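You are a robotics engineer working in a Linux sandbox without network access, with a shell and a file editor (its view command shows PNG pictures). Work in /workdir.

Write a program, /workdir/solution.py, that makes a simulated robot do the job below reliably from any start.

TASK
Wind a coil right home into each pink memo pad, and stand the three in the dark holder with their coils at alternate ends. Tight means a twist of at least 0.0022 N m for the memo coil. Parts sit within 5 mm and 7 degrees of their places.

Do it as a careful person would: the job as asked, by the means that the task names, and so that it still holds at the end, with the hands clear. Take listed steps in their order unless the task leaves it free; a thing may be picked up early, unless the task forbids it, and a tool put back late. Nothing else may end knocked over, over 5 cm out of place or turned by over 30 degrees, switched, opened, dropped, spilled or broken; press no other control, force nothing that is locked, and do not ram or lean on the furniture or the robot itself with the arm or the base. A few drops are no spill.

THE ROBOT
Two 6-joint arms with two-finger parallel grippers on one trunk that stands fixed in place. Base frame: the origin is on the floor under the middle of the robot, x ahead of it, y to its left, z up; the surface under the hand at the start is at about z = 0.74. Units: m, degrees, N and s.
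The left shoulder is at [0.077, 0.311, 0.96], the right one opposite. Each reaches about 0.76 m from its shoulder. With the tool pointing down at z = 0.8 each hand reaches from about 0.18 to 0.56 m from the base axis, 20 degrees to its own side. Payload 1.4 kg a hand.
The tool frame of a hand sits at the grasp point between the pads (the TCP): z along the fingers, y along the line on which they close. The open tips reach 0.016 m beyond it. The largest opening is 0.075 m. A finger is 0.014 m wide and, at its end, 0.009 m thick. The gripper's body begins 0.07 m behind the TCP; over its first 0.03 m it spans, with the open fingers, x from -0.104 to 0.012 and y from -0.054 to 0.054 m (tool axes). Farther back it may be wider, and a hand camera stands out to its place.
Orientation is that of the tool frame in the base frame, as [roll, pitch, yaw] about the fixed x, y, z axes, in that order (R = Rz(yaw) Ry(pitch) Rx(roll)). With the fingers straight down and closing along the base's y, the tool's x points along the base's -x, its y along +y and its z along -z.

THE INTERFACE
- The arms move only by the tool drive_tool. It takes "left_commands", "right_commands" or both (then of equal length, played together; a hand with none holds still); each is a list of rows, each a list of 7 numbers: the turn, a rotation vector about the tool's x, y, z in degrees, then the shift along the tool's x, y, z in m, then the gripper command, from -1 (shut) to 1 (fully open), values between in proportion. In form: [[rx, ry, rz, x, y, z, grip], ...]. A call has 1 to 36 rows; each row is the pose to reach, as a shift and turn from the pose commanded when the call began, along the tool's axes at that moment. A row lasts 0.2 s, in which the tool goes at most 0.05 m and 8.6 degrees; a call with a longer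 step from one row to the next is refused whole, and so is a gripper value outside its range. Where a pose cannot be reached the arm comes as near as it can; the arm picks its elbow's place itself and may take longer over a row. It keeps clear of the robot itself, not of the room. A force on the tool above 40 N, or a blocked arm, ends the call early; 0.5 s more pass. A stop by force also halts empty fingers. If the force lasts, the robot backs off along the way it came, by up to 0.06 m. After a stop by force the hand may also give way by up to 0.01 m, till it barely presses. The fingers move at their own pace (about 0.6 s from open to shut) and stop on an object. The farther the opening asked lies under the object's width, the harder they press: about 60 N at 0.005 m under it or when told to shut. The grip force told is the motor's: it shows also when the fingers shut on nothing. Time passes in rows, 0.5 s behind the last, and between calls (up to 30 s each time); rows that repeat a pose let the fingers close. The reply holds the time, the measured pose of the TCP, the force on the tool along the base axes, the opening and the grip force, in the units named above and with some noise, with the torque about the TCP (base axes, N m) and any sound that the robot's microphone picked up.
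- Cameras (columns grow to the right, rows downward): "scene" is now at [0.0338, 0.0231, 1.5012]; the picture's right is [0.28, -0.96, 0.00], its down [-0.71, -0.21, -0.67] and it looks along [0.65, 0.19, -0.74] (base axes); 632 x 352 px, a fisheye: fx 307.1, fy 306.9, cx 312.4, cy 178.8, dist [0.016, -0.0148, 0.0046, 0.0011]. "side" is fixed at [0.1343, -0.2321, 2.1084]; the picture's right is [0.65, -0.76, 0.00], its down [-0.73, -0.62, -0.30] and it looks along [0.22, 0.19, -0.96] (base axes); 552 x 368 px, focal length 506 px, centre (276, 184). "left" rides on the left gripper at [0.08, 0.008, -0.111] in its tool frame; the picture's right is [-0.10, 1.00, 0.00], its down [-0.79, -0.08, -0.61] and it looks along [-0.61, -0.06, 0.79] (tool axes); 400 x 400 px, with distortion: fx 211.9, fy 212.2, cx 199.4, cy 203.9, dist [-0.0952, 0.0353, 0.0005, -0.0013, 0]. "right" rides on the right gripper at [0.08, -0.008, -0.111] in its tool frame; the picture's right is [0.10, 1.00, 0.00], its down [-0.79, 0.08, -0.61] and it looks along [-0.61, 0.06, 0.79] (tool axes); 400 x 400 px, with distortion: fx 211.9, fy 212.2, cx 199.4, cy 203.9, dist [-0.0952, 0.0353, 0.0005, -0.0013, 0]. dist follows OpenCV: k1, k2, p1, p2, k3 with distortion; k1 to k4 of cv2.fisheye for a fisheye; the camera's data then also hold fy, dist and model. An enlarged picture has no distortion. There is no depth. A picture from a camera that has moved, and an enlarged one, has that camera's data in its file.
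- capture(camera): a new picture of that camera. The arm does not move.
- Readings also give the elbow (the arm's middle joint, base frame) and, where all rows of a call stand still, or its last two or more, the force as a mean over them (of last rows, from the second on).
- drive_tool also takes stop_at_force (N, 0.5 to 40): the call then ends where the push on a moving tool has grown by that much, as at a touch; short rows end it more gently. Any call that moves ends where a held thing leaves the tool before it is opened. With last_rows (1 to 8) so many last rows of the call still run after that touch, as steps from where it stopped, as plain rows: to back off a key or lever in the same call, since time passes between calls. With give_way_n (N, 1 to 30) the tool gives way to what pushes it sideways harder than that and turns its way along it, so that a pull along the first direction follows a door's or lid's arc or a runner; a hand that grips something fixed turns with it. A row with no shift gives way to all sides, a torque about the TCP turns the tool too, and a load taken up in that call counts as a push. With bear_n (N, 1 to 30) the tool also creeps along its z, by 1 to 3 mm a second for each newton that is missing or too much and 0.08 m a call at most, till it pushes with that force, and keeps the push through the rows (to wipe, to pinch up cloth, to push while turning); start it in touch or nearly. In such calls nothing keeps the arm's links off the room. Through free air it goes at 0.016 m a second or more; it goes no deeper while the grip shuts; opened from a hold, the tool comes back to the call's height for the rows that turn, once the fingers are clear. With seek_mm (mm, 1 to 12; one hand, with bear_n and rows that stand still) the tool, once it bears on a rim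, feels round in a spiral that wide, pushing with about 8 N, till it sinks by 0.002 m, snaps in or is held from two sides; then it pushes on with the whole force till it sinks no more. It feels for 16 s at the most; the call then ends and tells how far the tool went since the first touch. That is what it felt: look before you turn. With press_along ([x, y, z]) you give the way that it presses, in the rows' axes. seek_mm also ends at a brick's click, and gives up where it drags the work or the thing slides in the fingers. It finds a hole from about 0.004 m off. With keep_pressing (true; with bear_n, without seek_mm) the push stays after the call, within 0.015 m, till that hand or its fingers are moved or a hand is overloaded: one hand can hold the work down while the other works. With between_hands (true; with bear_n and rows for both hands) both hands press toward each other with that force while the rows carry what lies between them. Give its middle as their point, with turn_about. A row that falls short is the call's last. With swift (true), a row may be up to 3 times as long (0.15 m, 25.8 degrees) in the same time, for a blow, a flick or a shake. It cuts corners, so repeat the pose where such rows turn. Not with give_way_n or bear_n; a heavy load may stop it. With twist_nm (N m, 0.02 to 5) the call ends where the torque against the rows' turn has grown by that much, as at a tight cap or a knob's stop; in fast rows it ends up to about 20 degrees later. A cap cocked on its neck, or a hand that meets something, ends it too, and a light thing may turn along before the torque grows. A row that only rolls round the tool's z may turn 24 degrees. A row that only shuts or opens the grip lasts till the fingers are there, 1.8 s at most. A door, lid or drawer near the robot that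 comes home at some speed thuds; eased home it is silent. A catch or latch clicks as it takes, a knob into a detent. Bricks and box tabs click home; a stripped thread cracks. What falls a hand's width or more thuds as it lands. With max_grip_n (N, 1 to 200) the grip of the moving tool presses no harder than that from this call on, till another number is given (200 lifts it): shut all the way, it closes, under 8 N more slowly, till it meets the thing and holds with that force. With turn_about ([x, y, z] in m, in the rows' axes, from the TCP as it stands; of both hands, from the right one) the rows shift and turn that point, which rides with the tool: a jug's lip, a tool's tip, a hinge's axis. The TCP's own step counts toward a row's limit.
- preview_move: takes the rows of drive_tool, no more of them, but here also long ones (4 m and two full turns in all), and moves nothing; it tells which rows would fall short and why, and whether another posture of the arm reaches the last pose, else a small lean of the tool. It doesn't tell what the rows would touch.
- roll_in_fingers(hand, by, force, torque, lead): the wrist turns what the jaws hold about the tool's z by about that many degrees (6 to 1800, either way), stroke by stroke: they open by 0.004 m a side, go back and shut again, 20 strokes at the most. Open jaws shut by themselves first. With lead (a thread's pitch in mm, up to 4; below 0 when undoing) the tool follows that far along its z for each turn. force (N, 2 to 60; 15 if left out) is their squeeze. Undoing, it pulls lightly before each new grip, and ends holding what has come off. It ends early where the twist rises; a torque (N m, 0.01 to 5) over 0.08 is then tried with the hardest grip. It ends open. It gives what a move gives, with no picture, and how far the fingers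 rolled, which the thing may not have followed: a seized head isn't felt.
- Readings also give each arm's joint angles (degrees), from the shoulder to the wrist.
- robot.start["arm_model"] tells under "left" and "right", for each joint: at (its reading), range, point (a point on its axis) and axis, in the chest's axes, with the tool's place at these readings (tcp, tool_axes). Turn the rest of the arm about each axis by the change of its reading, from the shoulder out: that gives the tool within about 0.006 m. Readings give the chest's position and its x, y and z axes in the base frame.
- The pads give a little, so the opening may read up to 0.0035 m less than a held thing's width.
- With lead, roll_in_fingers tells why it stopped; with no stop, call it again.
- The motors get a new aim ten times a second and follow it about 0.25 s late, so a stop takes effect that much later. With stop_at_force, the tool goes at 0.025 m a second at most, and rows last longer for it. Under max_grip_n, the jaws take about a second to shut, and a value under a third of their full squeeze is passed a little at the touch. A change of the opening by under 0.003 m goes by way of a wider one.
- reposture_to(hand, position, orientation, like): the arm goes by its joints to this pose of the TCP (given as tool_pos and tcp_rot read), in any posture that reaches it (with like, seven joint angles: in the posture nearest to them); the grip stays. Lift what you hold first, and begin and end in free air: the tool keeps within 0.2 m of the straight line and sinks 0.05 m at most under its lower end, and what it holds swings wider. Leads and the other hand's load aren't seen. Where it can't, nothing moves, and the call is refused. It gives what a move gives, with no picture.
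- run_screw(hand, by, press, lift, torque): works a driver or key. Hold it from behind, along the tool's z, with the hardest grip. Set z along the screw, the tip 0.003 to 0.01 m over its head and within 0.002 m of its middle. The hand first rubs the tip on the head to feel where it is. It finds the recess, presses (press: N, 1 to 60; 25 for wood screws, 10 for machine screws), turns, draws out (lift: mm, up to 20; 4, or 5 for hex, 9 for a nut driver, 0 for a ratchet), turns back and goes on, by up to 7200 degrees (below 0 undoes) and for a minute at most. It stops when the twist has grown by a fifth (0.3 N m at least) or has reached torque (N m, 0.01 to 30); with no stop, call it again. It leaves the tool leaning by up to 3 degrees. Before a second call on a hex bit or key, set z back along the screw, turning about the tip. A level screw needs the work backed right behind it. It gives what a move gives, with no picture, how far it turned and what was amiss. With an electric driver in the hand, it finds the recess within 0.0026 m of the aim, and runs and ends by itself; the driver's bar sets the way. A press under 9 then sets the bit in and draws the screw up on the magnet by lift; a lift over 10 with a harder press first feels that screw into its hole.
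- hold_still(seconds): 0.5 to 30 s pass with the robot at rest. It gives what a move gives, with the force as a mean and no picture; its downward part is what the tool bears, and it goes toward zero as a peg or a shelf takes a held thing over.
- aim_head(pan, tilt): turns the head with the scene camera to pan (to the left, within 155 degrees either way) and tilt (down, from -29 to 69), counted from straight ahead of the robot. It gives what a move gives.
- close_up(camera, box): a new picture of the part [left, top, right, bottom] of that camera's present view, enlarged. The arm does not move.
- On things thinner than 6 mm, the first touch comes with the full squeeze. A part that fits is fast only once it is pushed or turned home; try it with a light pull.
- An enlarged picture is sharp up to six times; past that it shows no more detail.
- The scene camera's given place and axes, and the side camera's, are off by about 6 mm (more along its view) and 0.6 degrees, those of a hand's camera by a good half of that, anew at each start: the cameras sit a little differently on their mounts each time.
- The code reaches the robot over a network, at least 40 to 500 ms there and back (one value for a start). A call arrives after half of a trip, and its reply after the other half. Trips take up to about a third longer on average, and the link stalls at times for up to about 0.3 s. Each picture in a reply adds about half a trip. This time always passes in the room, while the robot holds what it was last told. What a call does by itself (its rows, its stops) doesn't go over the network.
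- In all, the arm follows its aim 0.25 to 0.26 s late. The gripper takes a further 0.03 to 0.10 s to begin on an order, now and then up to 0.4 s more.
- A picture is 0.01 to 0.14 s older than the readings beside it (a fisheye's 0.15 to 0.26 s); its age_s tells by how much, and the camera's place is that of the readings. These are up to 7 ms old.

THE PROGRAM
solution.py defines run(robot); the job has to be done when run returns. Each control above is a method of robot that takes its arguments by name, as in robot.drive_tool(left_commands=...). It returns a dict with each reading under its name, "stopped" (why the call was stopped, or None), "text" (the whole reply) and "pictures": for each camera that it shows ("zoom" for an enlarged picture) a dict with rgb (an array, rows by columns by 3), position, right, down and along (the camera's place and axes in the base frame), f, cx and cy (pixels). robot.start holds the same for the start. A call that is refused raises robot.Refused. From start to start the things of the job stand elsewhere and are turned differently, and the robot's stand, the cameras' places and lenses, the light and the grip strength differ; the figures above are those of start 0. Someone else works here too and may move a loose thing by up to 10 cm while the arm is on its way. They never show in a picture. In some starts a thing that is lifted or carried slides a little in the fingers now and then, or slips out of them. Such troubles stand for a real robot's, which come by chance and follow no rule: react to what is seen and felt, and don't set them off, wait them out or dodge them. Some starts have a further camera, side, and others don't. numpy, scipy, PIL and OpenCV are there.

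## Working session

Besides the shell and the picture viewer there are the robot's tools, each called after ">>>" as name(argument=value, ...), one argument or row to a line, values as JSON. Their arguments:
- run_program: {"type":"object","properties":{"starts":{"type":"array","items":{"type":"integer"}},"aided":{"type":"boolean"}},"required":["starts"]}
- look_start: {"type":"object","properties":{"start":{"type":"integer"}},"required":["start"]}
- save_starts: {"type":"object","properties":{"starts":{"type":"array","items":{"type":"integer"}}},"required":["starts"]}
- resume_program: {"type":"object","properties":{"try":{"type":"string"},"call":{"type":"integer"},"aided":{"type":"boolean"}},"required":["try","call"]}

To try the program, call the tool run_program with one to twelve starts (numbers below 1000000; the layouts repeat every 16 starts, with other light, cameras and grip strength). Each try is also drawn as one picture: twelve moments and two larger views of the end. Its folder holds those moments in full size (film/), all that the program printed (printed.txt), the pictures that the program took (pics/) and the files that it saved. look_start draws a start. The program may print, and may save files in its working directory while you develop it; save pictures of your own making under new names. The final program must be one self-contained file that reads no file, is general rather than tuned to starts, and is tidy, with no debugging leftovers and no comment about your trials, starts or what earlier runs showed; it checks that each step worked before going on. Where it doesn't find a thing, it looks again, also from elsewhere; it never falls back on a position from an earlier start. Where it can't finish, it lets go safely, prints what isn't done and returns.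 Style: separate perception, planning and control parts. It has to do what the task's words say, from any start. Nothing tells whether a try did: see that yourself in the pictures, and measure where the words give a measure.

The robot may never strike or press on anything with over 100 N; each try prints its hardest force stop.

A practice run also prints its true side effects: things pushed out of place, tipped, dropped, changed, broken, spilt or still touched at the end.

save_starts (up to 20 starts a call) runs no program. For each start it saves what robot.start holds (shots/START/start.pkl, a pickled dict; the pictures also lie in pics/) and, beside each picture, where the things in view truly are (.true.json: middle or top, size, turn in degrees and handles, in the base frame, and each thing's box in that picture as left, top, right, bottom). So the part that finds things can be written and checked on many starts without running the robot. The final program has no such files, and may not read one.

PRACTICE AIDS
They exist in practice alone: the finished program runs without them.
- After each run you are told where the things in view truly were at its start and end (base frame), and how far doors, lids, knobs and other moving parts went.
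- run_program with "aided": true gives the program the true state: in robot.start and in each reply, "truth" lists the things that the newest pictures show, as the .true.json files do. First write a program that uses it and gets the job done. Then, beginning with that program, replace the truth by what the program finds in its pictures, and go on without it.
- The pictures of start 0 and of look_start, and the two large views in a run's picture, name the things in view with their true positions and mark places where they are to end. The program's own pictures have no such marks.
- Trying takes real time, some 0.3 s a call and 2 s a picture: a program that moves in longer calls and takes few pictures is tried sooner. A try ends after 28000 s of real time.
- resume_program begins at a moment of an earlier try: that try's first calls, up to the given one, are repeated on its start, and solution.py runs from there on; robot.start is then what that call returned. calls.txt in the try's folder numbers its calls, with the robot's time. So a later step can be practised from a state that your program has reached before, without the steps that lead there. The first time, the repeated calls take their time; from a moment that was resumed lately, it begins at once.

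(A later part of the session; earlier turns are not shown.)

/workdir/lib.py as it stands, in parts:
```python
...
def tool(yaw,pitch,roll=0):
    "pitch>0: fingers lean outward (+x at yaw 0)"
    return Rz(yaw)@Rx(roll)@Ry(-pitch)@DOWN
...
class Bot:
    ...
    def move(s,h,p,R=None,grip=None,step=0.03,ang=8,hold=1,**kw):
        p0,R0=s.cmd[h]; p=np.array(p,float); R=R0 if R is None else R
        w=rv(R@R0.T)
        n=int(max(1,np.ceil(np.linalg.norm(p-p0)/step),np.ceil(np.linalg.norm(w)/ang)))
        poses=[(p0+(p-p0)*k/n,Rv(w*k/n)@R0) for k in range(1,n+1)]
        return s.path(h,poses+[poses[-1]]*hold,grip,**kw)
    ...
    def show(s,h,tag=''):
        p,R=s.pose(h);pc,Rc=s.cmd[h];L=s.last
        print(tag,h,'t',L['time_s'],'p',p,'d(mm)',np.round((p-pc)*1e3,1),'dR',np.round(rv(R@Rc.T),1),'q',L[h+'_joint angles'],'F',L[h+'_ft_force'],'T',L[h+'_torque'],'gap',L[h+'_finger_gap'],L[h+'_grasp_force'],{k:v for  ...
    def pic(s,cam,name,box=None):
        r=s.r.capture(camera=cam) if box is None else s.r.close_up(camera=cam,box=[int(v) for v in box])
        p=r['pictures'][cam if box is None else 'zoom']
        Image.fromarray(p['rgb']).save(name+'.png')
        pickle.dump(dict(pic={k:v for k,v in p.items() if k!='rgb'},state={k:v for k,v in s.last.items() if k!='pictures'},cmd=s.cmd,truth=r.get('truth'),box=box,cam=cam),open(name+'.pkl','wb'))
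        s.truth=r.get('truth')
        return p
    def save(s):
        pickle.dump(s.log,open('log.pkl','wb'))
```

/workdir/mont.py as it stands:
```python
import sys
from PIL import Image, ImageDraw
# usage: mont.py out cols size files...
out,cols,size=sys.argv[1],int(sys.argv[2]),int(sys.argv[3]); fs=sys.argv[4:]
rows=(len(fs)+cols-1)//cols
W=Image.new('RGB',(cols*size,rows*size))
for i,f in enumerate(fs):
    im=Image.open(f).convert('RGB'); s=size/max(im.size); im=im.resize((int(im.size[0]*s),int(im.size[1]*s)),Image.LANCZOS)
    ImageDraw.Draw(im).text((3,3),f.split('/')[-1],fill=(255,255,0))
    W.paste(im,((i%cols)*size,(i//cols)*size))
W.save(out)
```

View /workdir/pics/m.png

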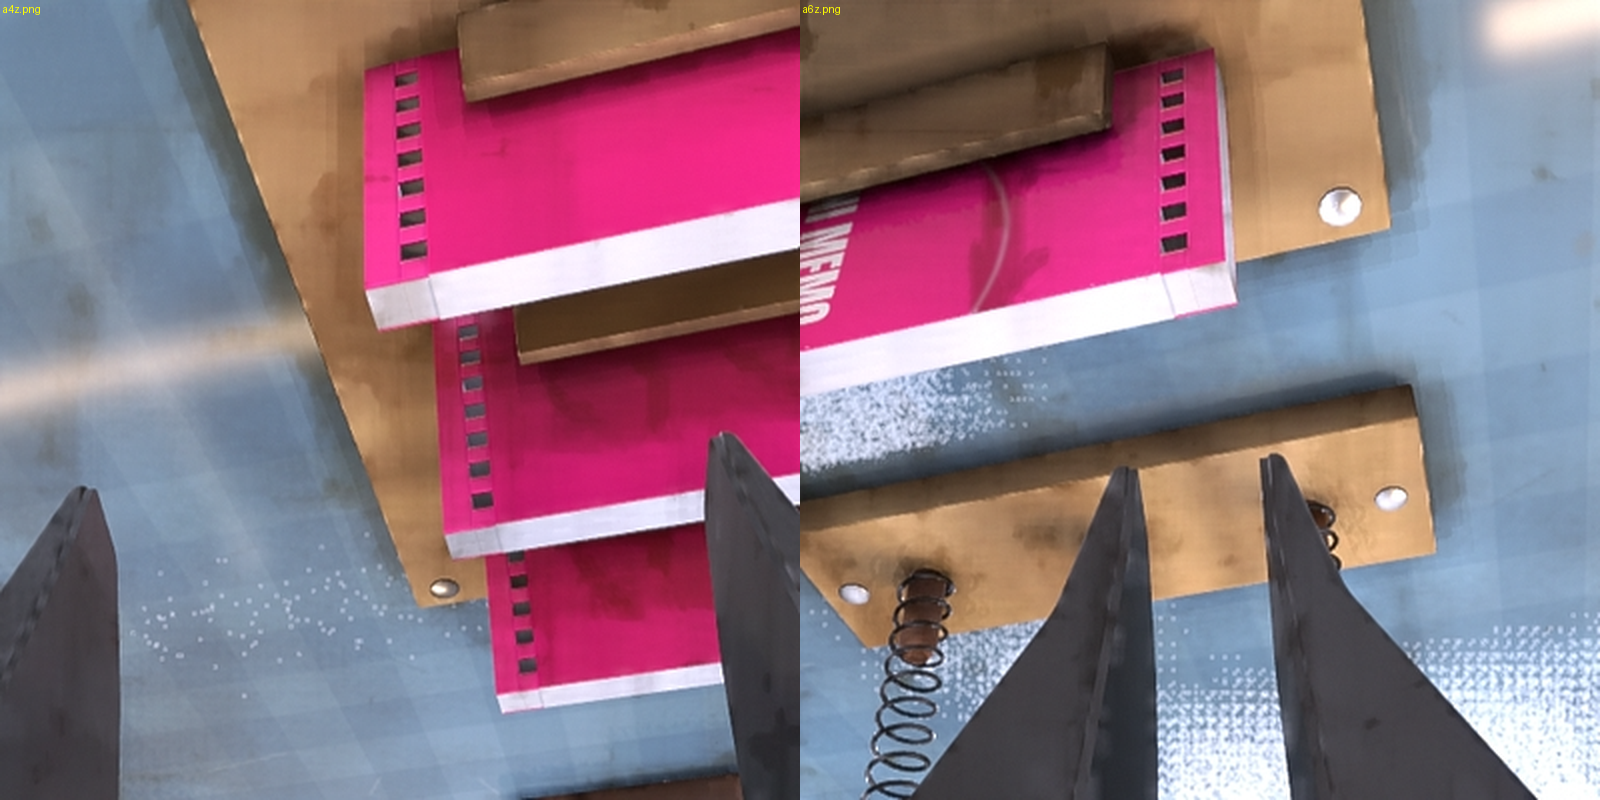

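```bash
cd /workdir; cat > meas.py <<'EOF'
import numpy as np, json
from scipy.optimize import least_squares
from scipy.spatial.transform import Rotation as Rot
np.set_printoptions(precision=4,suppress=True)
def cam(f):
    c=json.load(open(f)); return np.array(c['position']),np.array([c['right'],c['down'],c['along']]).T,c['f'],c['cx'],c['cy']
def bp(c,uv,z):
    p,R,f,cx,cy=c; d=R@np.array([(uv[0]-cx)/f,(uv[1]-cy)/f,1]); return p+d*(z-p[2])/d[2]
c=cam('runs/003_start0/pics/005_zoom.json')
for n,uv,z in [('pad3 far top L',(327,197),.81),('pad3 far top R',(341,198),.81),('pad3 near top L',(290,330),.81),('pad3 near bot L',(285,385),.752),('pad1 far top L',(526,242),.81),('pad1 near bot L',(487,437),.752),
  ('rack',(271,210),.752),('rack',(588,283),.752),('rack',(560,497),.752),('rack',(210,405),.752),('screw',(279,222),.753),('screw',(573,292),.753),('screw',(548,481),.753),('screw',(227,398),.753),
  ('cb',(119,149),.752),('cb',(197,164),.752),('cb',(121,383),.752),('cb',(36,366),.752),('cs',(157,166),.753),('cs',(81,360),.753),('coil',(93,328),.752)]:
    print(n,bp(c,uv,z))
c=cam('runs/003_start0/pics/003_zoom.json')
for n,uv,z in [('h',(254,37),.752),('h',(413,162),.752),('h',(282,328),.752),('s',(257,53),.753),('s',(397,164),.753),('s',(279,312),.753),
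   ('wall',(271,69),.772),('wall',(290,86),.772),('wall',(189,165),.772),('wall',(212,184),.772),('wall',(291,133),.772),('wall',(314,150),.772),('wall',(210,229),.772),('wall',(231,248),.772),('wall',(357,140),.772),('wall',(378,156),.772),('wall',(281,235),.772),('wall',(303,253),.772)]:
    print(n,bp(c,uv,z))
c=cam('runs/003_start0/pics/002_zoom.json')
for n,uv,z in [('s',(281,134),.753),('s',(188,236),.753),('s',(115,175),.753),('s',(223,61),.753)]:
    print(n,bp(c,uv,z))
EOF
python3 meas.py
```

```text
pad3 far top L [0.5555 0.0822 0.81  ]
pad3 far top R [0.557  0.0746 0.81  ]
pad3 near top L [0.4658 0.0825 0.81  ]
pad3 near bot L [0.4671 0.0821 0.752 ]
pad1 far top L [ 0.5559 -0.0284  0.81  ]
pad1 near bot L [ 0.4667 -0.0289  0.752 ]
rack [0.5804 0.1174 0.752 ]
rack [ 0.5808 -0.0708  0.752 ]
rack [ 0.4431 -0.0703  0.752 ]
rack [0.4438 0.1184 0.752 ]
screw [0.5724 0.1106 0.753 ]
screw [ 0.5715 -0.063   0.753 ]
screw [ 0.4498 -0.0632  0.753 ]
screw [0.45   0.1105 0.753 ]
cb [0.5995 0.2191 0.752 ]
cb [0.6017 0.1695 0.752 ]
cb [0.4432 0.1689 0.752 ]
cb [0.4402 0.2173 0.752 ]
cs [0.5925 0.1925 0.753 ]
cs [0.4502 0.1943 0.753 ]
coil [0.4722 0.1946 0.752 ]
h [ 0.5835 -0.2003  0.752 ]
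h [ 0.5836 -0.3258  0.752 ]
h [ 0.4469 -0.3258  0.752 ]
s [ 0.5759 -0.2081  0.753 ]
s [ 0.5757 -0.3189  0.753 ]
s [ 0.4533 -0.3184  0.753 ]
wall [ 0.5672 -0.2215  0.772 ]
wall [ 0.5662 -0.2372  0.772 ]
wall [ 0.4852 -0.2199  0.772 ]
wall [ 0.485 -0.238  0.772]
wall [ 0.5425 -0.2558  0.772 ]
wall [ 0.5432 -0.2732  0.772 ]
wall [ 0.4619 -0.2542  0.772 ]
wall [ 0.461  -0.2712  0.772 ]
wall [ 0.5656 -0.2897  0.772 ]
wall [ 0.5659 -0.3057  0.772 ]
wall [ 0.4873 -0.2897  0.772 ]
wall [ 0.4872 -0.3066  0.772 ]
s [0.5756 0.1239 0.753 ]
s [0.4532 0.1235 0.753 ]
s [0.4541 0.2077 0.753 ]
s [0.5952 0.2073 0.753 ]
```

```bash
cd /workdir; cat > vis.py <<'EOF'
import numpy as np, cv2
from scipy.spatial.transform import Rotation as Rot
from scipy.ndimage import map_coordinates, gaussian_filter1d

def frame(R=None, p=(0,0,0)):
    T=np.eye(4); T[:3,3]=p
    if R is not None: T[:3,:3]=R
    return T
def inv(T): return frame(T[:3,:3].T, -T[:3,:3].T@T[:3,3])
def apply(T,P): return np.asarray(P)@T[:3,:3].T+T[:3,3]
def nudge(v): return frame(Rot.from_rotvec(v[:3]).as_matrix(), v[3:6])
def twist(T): return np.r_[Rot.from_matrix(T[:3,:3]).as_rotvec(),T[:3,3]]

class View:
    def __init__(s,pic):
        s.rgb=np.asarray(pic['rgb'],np.float32)
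        U,_,V=np.linalg.svd(np.array([pic['right'],pic['down'],pic['along']],float).T)
        s.T=frame(U@V,pic['position'])
        s.f=np.array([pic['f'],pic.get('fy',pic['f'])]); s.c=np.array([pic['cx'],pic['cy']])-0.5
        s.model=pic.get('model'); s.dist=pic.get('dist')
    def pixels(s,P):
        xy=P[...,:2]/np.maximum(P[...,2:],1e-3)
        r2=(xy**2).sum(-1,keepdims=True)
        if s.model=='fisheye':
            r=np.sqrt(r2)+1e-12; t=np.arctan(r); k=s.dist
            xy=xy*t*(1+k[0]*t**2+k[1]*t**4+k[2]*t**6+k[3]*t**8)/r
        elif s.model is not None:
            k1,k2,p1,p2,k3=s.dist; x,y=xy[...,:1],xy[...,1:]
            xy=xy*(1+k1*r2+k2*r2**2+k3*r2**3)+np.concatenate([2*p1*x*y+p2*(r2+2*x*x),p1*(r2+2*y*y)+2*p2*x*y],-1)
        return xy*s.f+s.c
    def rays(s,uv):
        uv=np.asarray(uv,float); P=np.concatenate([(uv-s.c)/s.f,np.ones(uv.shape[:-1]+(1,))],-1)
        if s.model is not None:
            for _ in range(25): P[...,:2]+=(uv-s.pixels(P))/s.f
        return P
    def sample(s,uv,img=None):
        img=s.rgb if img is None else img
        sh=uv.shape[:-1]; m=uv.reshape(-1,2)
        if img.ndim==2: return map_coordinates(img,[m[:,1],m[:,0]],order=1,mode='nearest').reshape(sh)
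        return np.stack([map_coordinates(img[...,k],[m[:,1],m[:,0]],order=1,mode='nearest') for k in range(img.shape[2])],-1).reshape(sh+(-1,))
    def inside(s,uv,m=3):
        h,w=s.rgb.shape[:2]
        return (uv[...,0]>m)&(uv[...,0]<w-1-m)&(uv[...,1]>m)&(uv[...,1]<h-1-m)
EOF
python3 -c "
from PIL import Image
import numpy as np
im=Image.open('runs/005_start10/a1.png').crop((0,50,240,230)).resize((1440,1080),Image.NEAREST); im.save('pics/m.png')
"
```

```text
(no output)
```

View /workdir/pics/m.png

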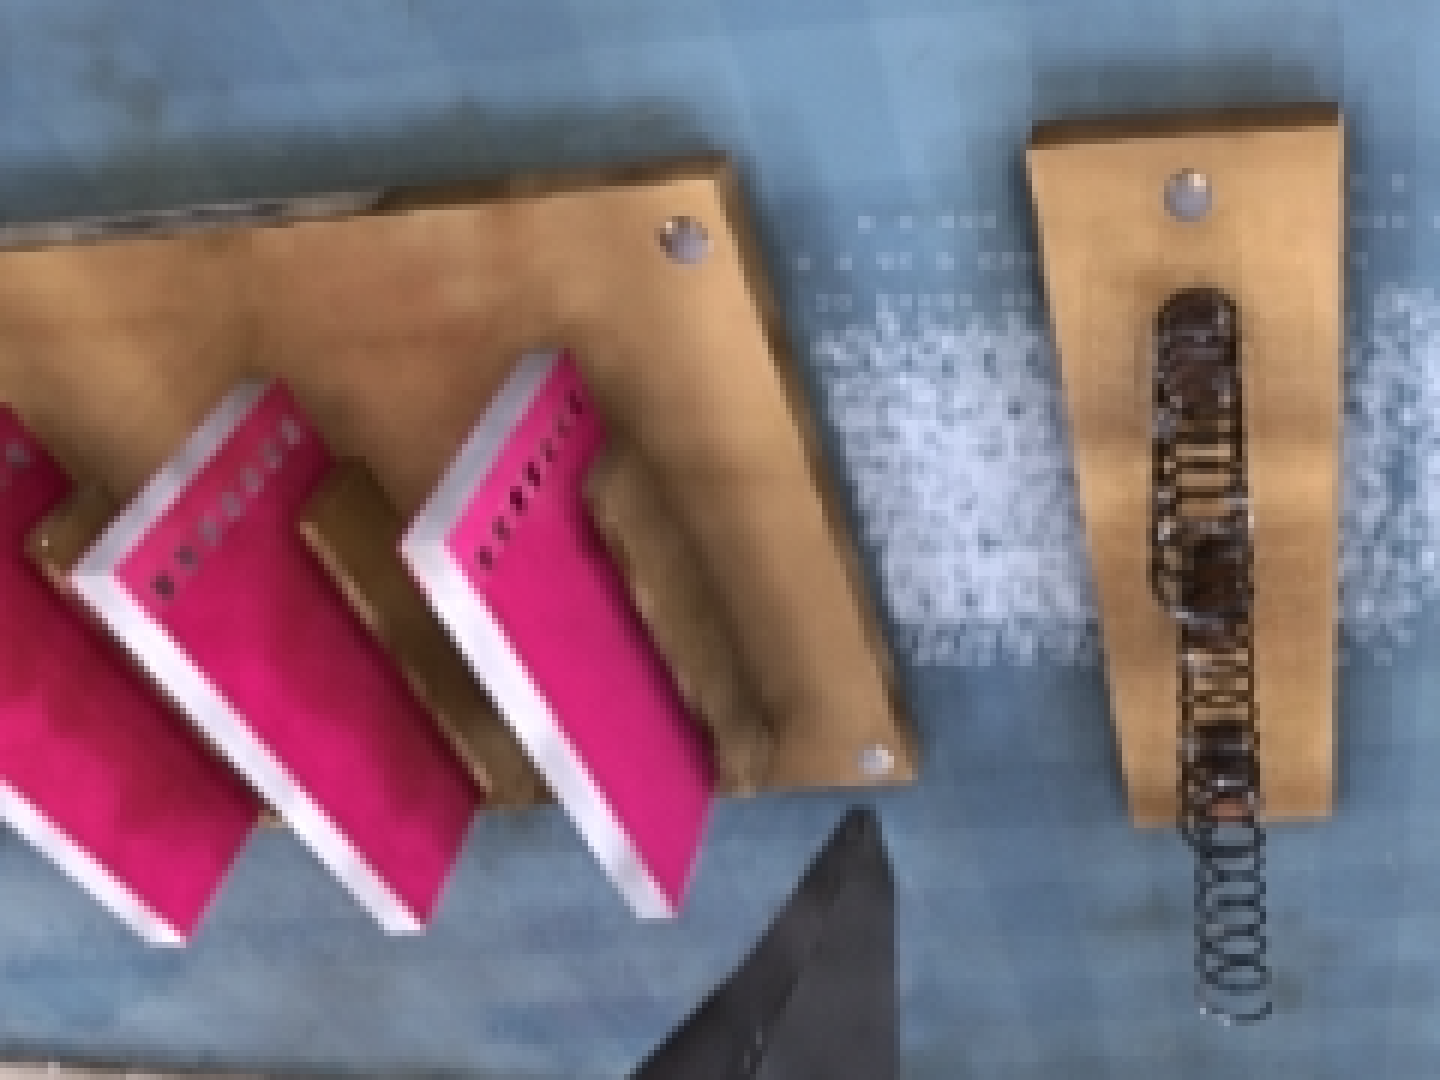

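```bash
cd /workdir; cat >> vis.py <<'EOF'

CLOTH,WOOD,DARK,PINK,WHITE,STEEL,NONE=range(7)
def chroma(rgb):
    rgb=rgb+6.0
    s=rgb.sum(-1,keepdims=True)
    n=rgb/s
    return np.stack([n[...,0]-n[...,2], (n[...,0]+n[...,2])/2-n[...,1]],-1)
TONE=chroma(np.array([[105,135,165],[175,130,85],[105,65,45],[205,28,108],[215,212,228],[180,180,190],[0,0,0]],float))

def box(lo,hi,mat,edges=True):
    return (np.array(lo)*1e-3,np.array(hi)*1e-3,(mat,)*3 if np.isscalar(mat) else mat,edges)
G=dict(rx=69,ry=94,rsx=61,rsy=86,cx=79,cy=25,csx=71,hx=69,hy=63,hsx=61,hsy=55,th=12,sr=3.5,sz=0.8,wx0=-29,wx1=50,wi=4.8,wo=8.8,wh=22,px=45,py=4,pz=58)
def rack_model(G=G):
    B=[box((-G['rx'],-G['ry'],-G['th']),(G['rx'],G['ry'],0),WOOD)]
    for y in(-55,0,55):
        for s in(-1,1):
            a,b=sorted((y+s*G['wi'],y+s*G['wo']))
            B.append(box((G['wx0'],a,0),(G['wx1'],b,G['wh']),WOOD))
    B.append(box((-G['rx']-.2,-36,-G['th']),(-G['rx'],36,0),NONE,False))
    return B,[(sx*G['rsx'],sy*G['rsy']) for sx in(-1,1) for sy in(-1,1)]
def board_model(G=G):
    B=[box((-G['cx'],-G['cy'],-G['th']),(G['cx'],G['cy'],0),WOOD)]
    for x in(-50,0,50): B.append(box((x-8,-8,0),(x+8,8,78),NONE,False))
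    return B,[(sx*G['csx'],0) for sx in(-1,1)]
def holder_model(G=G):
    B=[box((-G['hx'],-G['hy'],-G['th']),(G['hx'],G['hy'],0),DARK)]
    for y,d in((-34,1),(0,-1),(34,1)):
        for s in(-1,1):
            a,b=sorted((y+s*G['wi'],y+s*G['wo'])); c,e=sorted((d*G['wx0'],d*G['wx1']))
            B.append(box((c,a,0),(e,b,G['wh']),DARK))
    B.append(box((-G['hx']-.2,-36,-G['th']),(-G['hx'],36,0),NONE,False))
    return B,[(sx*G['hsx'],sy*G['hsy']) for sx in(-1,1) for sy in(-1,1)]
def pad_model(G=G):
    return [box((-G['px'],-G['py'],0),(G['px'],G['py'],G['pz']),(WHITE,PINK,WHITE))],[]

def outline(model,G=G,step=0.004,counts=None):
    "points and tangents along a model's edges"
    P=[];D=[];K=[]
    for lo,hi,mat,edges in model[0]:
        if not edges: continue
        for a in range(3):
            b,c=(a+1)%3,(a+2)%3
            n=max(1,int(round((hi[a]-lo[a])/step))) if counts is None else counts.pop(0)
            K.append(n)
            m=min(0.002,(hi[a]-lo[a])/3)
            for u in(lo,hi):
                for v in(lo,hi):
                    q=np.zeros((n,3)); q[:,a]=lo[a]+m+(hi[a]-lo[a]-2*m)*(np.arange(n)+.5)/n; q[:,b]=u[b]; q[:,c]=v[c]
                    P.append(q); D.append(np.tile(np.eye(3)[a],(n,1)))
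    t=np.arange(12)*np.pi/6
    for x,y in model[1]:
        P.append(np.c_[x+G['sr']*np.cos(t),y+G['sr']*np.sin(t),np.full(12,G['sz'])]*1e-3); D.append(np.c_[-np.sin(t),np.cos(t),0*t])
    return np.vstack(P),np.vstack(D),K

def cast(things,origin,dirs,G=G):
    "material and distance of the first hit; things = [(model,T)]"
    best=np.full(len(dirs),np.inf); mat=np.full(len(dirs),CLOTH)
    for model,T in things:
        Ti=inv(T); o=apply(Ti,origin); d=dirs@Ti[:3,:3].T; d=np.where(abs(d)<1e-9,1e-9,d)
        for k,(lo,hi,m,_) in enumerate(model[0]):
            a=(lo-o)/d;b=(hi-o)/d; near=np.minimum(a,b); t=near.max(1)
            hit=(t<np.maximum(a,b).min(1))&(t>0)&(t<best)
            best[hit]=t[hit]; mat[hit]=np.array(m)[near[hit].argmax(1)]
        for x,y in model[1]:
            t=(G['sz']*1e-3-o[2])/d[:,2]; q=o+d*t[:,None]
            hit=(np.hypot(q[:,0]-x*1e-3,q[:,1]-y*1e-3)<G['sr']*1e-3)&(t>0)&(t<best)
            best[hit]=t[hit]; mat[hit]=STEEL
    return mat,best

def visible_edges(view,Tc,things,G=G,side=2.0):
    out=[]
    Ti=inv(Tc)
    for i,(model,T) in enumerate(things):
        P,D,_=outline(model,G)
        if not len(P): continue
        C=apply(Ti@T,P); C2=apply(Ti@T,P+1e-4*D)
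        uv=view.pixels(C); t=view.pixels(C2)-uv; L=np.linalg.norm(t,axis=1)
        ok=(C[:,2]>0.03)&view.inside(uv,5)&(np.hypot(C[:,0],C[:,1])<1.5*C[:,2])&(L>0.2*view.f[0]*1e-4/np.maximum(C[:,2],1e-3))
        idx=np.flatnonzero(ok)
        if not len(idx): continue
        n=np.c_[-t[idx,1],t[idx,0]]/L[idx,None]
        _,dist=cast(things,Tc[:3,3],C[idx]@Tc[:3,:3].T,G)
        mats=[cast(things,Tc[:3,3],view.rays(uv[idx]+s*n)@Tc[:3,:3].T,G)[0] for s in(-side,-0.3,0.3,side)]
        k=(dist>0.995)&(mats[0]==mats[1])&(mats[2]==mats[3])&(mats[1]!=mats[2])&(mats[1]!=NONE)&(mats[2]!=NONE)
        k&=np.linalg.norm(TONE[mats[1]]-TONE[mats[2]],axis=1)>0.1
        out.append(dict(thing=np.full(k.sum(),i),idx=idx[k],P=P[idx[k]],uv=uv[idx[k]],n=n[k],a=mats[1][k],b=mats[2][k]))
    return {k:np.concatenate([o[k] for o in out]) for k in out[0]}

def search(view,E,uv,reach):
    "offset along the normal of the colour edge; nan where none"
    s=np.arange(-reach-3,reach+3.01,0.5)
    prof=view.sample(uv[:,None]+s[None,:,None]*E['n'][:,None])
    ch=chroma(prof)
    A,B=TONE[E['a']],TONE[E['b']]; d=B-A; L=np.linalg.norm(d,axis=1); u=d/L[:,None]
    g=np.einsum('nsk,nk->ns',ch,u)
    w=4
    resp=(g[:,2*w:]-g[:,:-2*w])/L[:,None]
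    miss=np.linalg.norm(ch[:,:-2*w]-A[:,None],axis=2)+np.linalg.norm(ch[:,2*w:]-B[:,None],axis=2)
    sharp=(g[:,w+1:-w+1]-g[:,w-1:-w-1])/L[:,None]
    score=np.minimum(resp,1)+sharp-1.5*miss-0.2*(s[w:-w]/reach)**2
    score[:,:2]=score[:,-2:]=-9
    k=score.argmax(1); r=np.arange(len(k))
    ok=(resp[r,k]>0.4)&(miss[r,k]<0.3)
    k=k+w
    for _ in range(2):
        win=prof[r[:,None],np.clip(k[:,None]+np.arange(-4,5),0,len(s)-1)]
        lo,hi=win[:,0],win[:,-1]; e=hi-lo
        frac=np.einsum('nsk,nk->ns',win-lo[:,None],e)/np.maximum((e*e).sum(1),1)[:,None]
        j=np.clip((frac[:,1:-1]<0.5).sum(1),0,7)
        f0,f1=frac[r,j],frac[r,j+1]
        off=s[k]+0.5*(j-4+np.clip((0.5-f0)/np.maximum(f1-f0,1e-3),0,1))
        k=np.clip(np.round((off-s[0])*2).astype(int),4,len(s)-5)
    ok&=np.linalg.norm(e,axis=1)>20
    return np.where(ok,off,np.nan)

def coarse(view,Tc,things,reach,G=G):
    E=visible_edges(view,Tc,things,G,3.0)
    ch=chroma(cv2.GaussianBlur(view.rgb,(0,0),1.0))
    like=np.exp(-((ch[None]-TONE[:,None,None])**2).sum(-1)/(2*0.09**2))
    pts=np.r_[E['uv']-3*E['n'],E['uv']+3*E['n']]; 
    rays=view.rays(pts); N=len(E['uv']); h,w=ch.shape[:2]
    best=(-1,None)
    stepa=2.0/view.f[0]
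    for rz in(0,-0.04,0.04):
      for rx in np.arange(-reach,reach+1e-9,stepa):
        ry=np.arange(-reach,reach+1e-9,stepa)
        R=Rot.from_rotvec(np.c_[0*ry+rx,ry,0*ry+rz]).as_matrix()
        uv=np.round(view.pixels(np.einsum('nk,mkj->mnj',rays,R))).astype(int)
        x=np.clip(uv[...,0],0,w-1);y=np.clip(uv[...,1],0,h-1)
        sc=(like[E['a'],y[:,:N],x[:,:N]]*like[E['b'],y[:,N:],x[:,N:]]).mean(1)
        if sc.max()>best[0]: best=(sc.max(),R[sc.argmax()])
    return Tc@frame(best[1]),best[0]

def fit_camera(view,Tc,things,reaches=(8,5,3,2),G=G):
    for reach in reaches:
        E=visible_edges(view,Tc,things,G)
        off=search(view,E,E['uv'],reach); ok=np.isfinite(off)
        n0=len(off)
        E={k:v[ok] for k,v in E.items()}; E['hit']=E['uv']+off[ok,None]*E['n']
        W=np.zeros((ok.sum(),3))
        for i,(m,T) in enumerate(things): W[E['thing']==i]=apply(T,E['P'][E['thing']==i])
        res=lambda T:((view.pixels(apply(inv(T),W))-E['hit'])*E['n']).sum(1)
        T0=Tc
        for it in range(6):
            r=res(Tc); J=np.stack([(res(Tc@nudge(e*1e-6))-r)/1e-6 for e in np.eye(6)],1)
            c=max(0.5,reach*0.6**it); w=1/(1+(r/c)**2)**2
            pri=np.r_[[1/0.05**2]*3,[1/0.01**2]*3]*reach**2
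            H=J.T@(J*w[:,None])
            Tc=Tc@nudge(-np.linalg.solve(H+np.diag(pri),J.T@(w*r)))
    r=res(Tc); E['r']=r
    return Tc,E,(abs(r)<1).sum()/n0,H
EOF
cat > t1.py <<'EOF'
import sys,pickle,time
from vis import *
from PIL import Image
np.set_printoptions(precision=2,suppress=True,linewidth=200)
def load(name):
    d=pickle.load(open(name+'.pkl','rb')); d['pic']['rgb']=np.array(Image.open(name+'.png')); return d,View(d['pic'])
def world(x,y,G=G):
    th=[(rack_model(G),frame(p=(x,y,.752))),(board_model(G),frame(p=(x+.01,y+.17,.752))),(holder_model(G),frame(p=(x,y-.3,.752)))]
    return th+[(pad_model(G),frame(p=(x,y+k*.055,.752))) for k in(-1,0,1)]
def draw(view,Tc,things,E,name,S=3):
    im=cv2.resize(view.rgb.astype(np.uint8),None,fx=S,fy=S,interpolation=cv2.INTER_CUBIC)
    V=visible_edges(view,Tc,things)
    for u in V['uv']: cv2.circle(im,tuple(np.round((u+.5)*S-.5).astype(int)),1,(0,0,255),-1)
    if E is not None:
      for u,r in zip(E['hit'],E['r']): cv2.circle(im,tuple(np.round((u+.5)*S-.5).astype(int)),1,(0,255,0) if abs(r)<1 else (255,255,0),-1)
    Image.fromarray(im).save(name)
if __name__=='__main__':
  for n in ['a0','a1','a2','a3','a4','a6','b0']:
    d,v=load('runs/005_start10/'+n); th=world(.465,.18)
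    t=time.time(); Tc,sc=coarse(v,v.T,th,0.13); t1=time.time()
    Tc,E,q,H=fit_camera(v,Tc,th)
    h=d['cam']; p=np.array(d['state'][h+'_tool_pos']); D=Tc@inv(v.T)
    print(n,'%.2f %.2f'%(sc,q),len(E['r']),'rms %.2f'%np.sqrt(np.median(E['r']**2)),'rot',np.degrees(twist(D)[:3]),'dTCP',(apply(D,p)-p)*1e3,'%.2f %.2f'%(t1-t,time.time()-t1))
    draw(v,Tc,th,E,f'pics/t_{n}.png')
EOF
python3 t1.py; cd pics; python3 ../mont.py m.png 2 1000 t_a0.png t_a2.png t_a4.png t_b0.png
```

```text
a0 0.49 0.87 558 rms 0.24 rot [-1.06  0.46  1.22] dTCP [ 1.11 -0.59 -2.74] 1.31 0.49
a1 0.54 0.85 457 rms 0.19 rot [-1.03  0.38  1.36] dTCP [ 0.86 -0.76 -2.84] 0.57 0.43
a2 0.50 0.81 510 rms 0.22 rot [-0.84  0.43  1.18] dTCP [ 0.9  -0.14 -3.83] 0.60 0.48
a3 0.48 0.72 487 rms 0.21 rot [-0.6   0.69  1.52] dTCP [-1.51  0.61 -3.01] 0.65 0.52
a4 0.40 0.69 447 rms 0.32 rot [-0.48  0.49  1.64] dTCP [-2.37  0.87 -3.96] 1.01 0.59
a6 0.39 0.76 334 rms 0.29 rot [-0.26  0.1   1.47] dTCP [ 1.99  2.84 -3.75] 0.55 0.44
b0 0.29 0.83 373 rms 0.28 rot [ 1.11 -0.57  1.27] dTCP [-1.78  2.42  2.45] 0.45 0.43
```

View /workdir/pics/m.png

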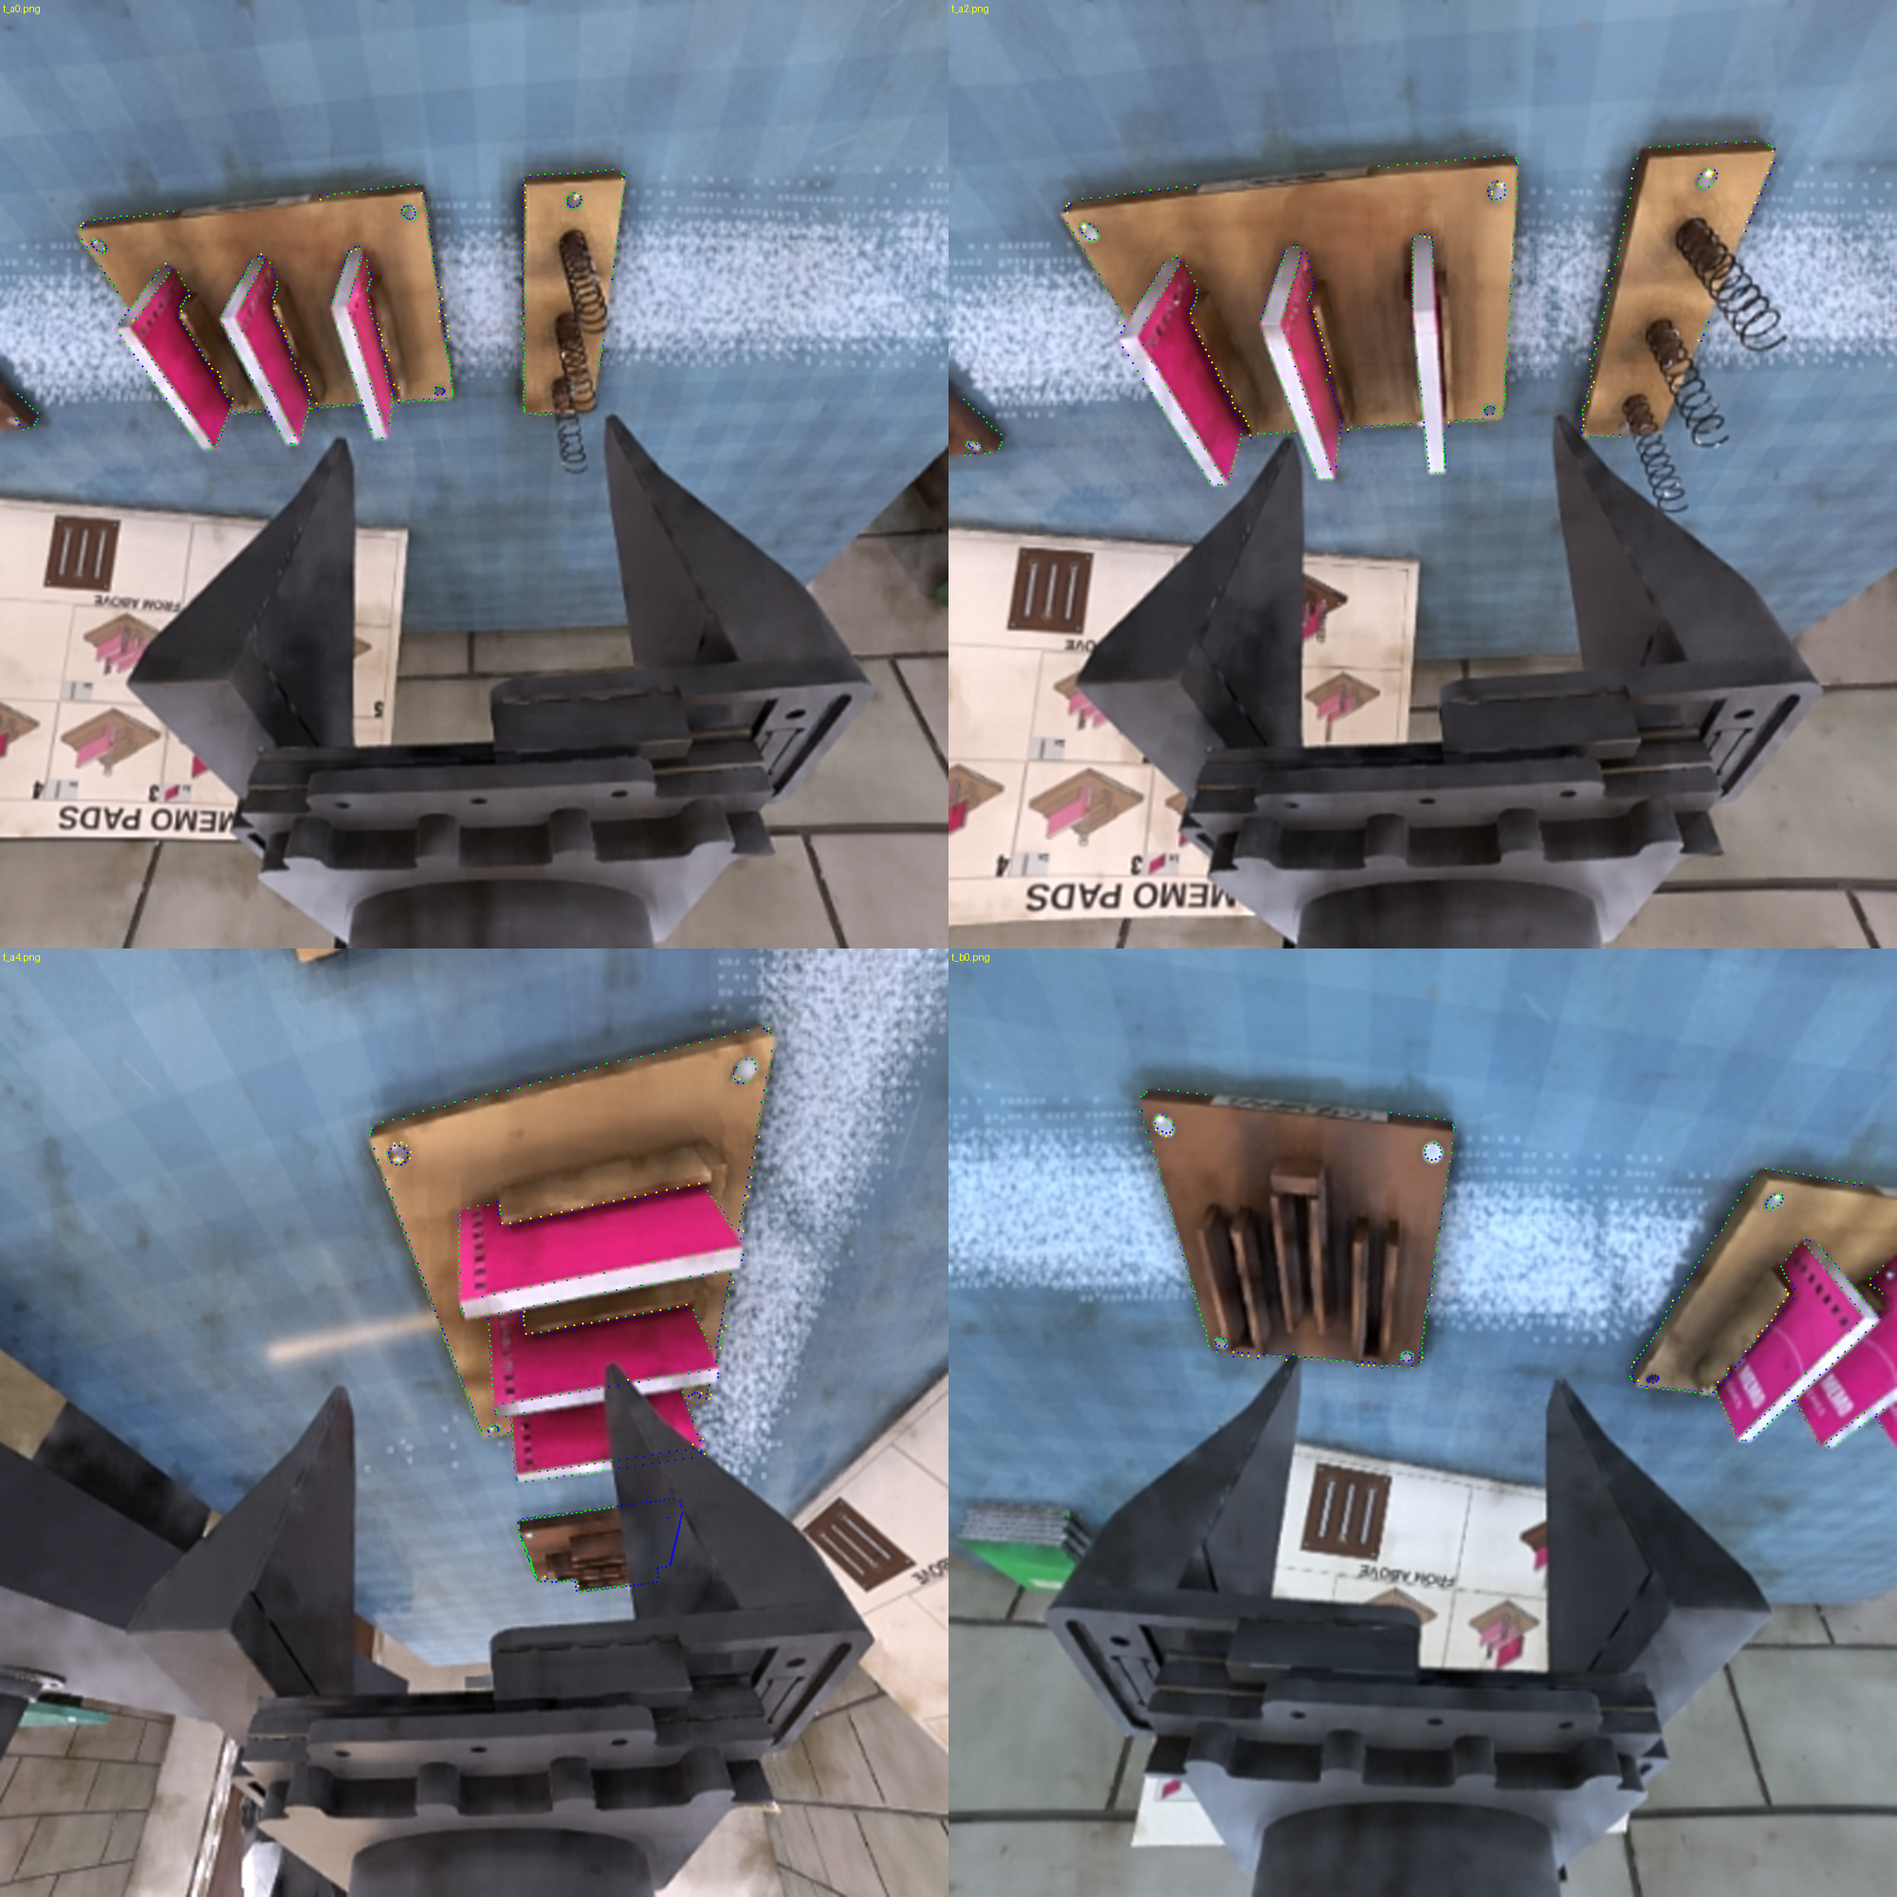

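```bash
cd /workdir; cat > e2.py <<'EOF'
def boxat(pic,P,half):
    v=View(pic); u=v.pixels(apply(inv(v.T),np.array(P))); return [u[0]-half,u[1]-half,u[0]+half,u[1]+half]
def run(robot):
    b=Bot(robot)
    T=robot.start['truth']
    pads=sorted([t['centre'] for t in T if 'pad' in t['name']],key=lambda c:c[1])
    X,Y=pads[-1][0],pads[-1][1]-.055
    print(X,Y)
    try:
        h='left'; n=0
        b.move(h,[X-.08,Y+.15,0.92],tool(0,15))
        # coil geometry
        for yaw in (-70,60):
            b.move(h,[X-.04,Y+.17,0.87],tool(yaw,25)); b.show(h)
            p=b.pic(h,f'c{n}')
            for k,z in enumerate((.765,.79,.815)): b.pic(h,f'c{n}z{k}',boxat(p,[X-.04,Y+.17,z],34))
            n+=1
        b.move(h,[X-.045,Y+.055,0.87],tool(0,20))
        b.move(h,[X-.045,Y+.055,0.845],tool(-90,25)); b.show(h)
        p=b.pic(h,f'c{n}')
        for k,z in enumerate((.765,.80)): b.pic(h,f'c{n}z{k}',boxat(p,[X-.04,Y+.055,z],34))
        n=0
        for y,z in ((Y+.055,.84),(Y-.02,.87)):
          for yaw in list(range(-120,91,35))+list(range(55,-121,-70)):
            b.move(h,[X-.045,y,z],tool(yaw,20),hold=2); b.show(h)
            b.pic(h,f'k{n:02d}'); n+=1
        for x,y,z,yaw,pt in [(-.08,.1,.93,-30,10),(0.06,.17,.88,0,30),(0.01,.17,.87,0,20),(-.04,.17,.87,-40,20),(-.1,.05,.9,30,0),(0,0,.88,-20,35)]:
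            b.move(h,[X+x,Y+y,z],tool(yaw,pt),hold=2); b.show(h)
            b.pic(h,f'k{n:02d}'); n+=1
        b.move(h,[0.3,0.45,0.95],tool(0,0))
        h='right';n=0
        for x,y,z,yaw,pt in [(-.08,-.3,.9,0,15),(0,-.3,.85,0,15),(0,-.3,.85,50,15),(0,-.3,.85,100,15),(-.02,-.3,.85,20,25),(-.02,-.3,.85,-50,25),(-.02,-.3,.85,-100,25),(-.05,-.15,.88,0,25),(-.05,-.05,.88,30,25)]:
            b.move(h,[X+x,Y+y,z],tool(yaw,pt),hold=2); b.show(h)
            p=b.pic(h,f'r{n:02d}')
            if n in(1,3,6): b.pic(h,f'r{n:02d}z',boxat(p,[X,Y-.3,.76],80))
            n+=1
    finally: b.save()
EOF
cat lib.py vis.py e2.py > solution.py
```

```text
(no output)
```

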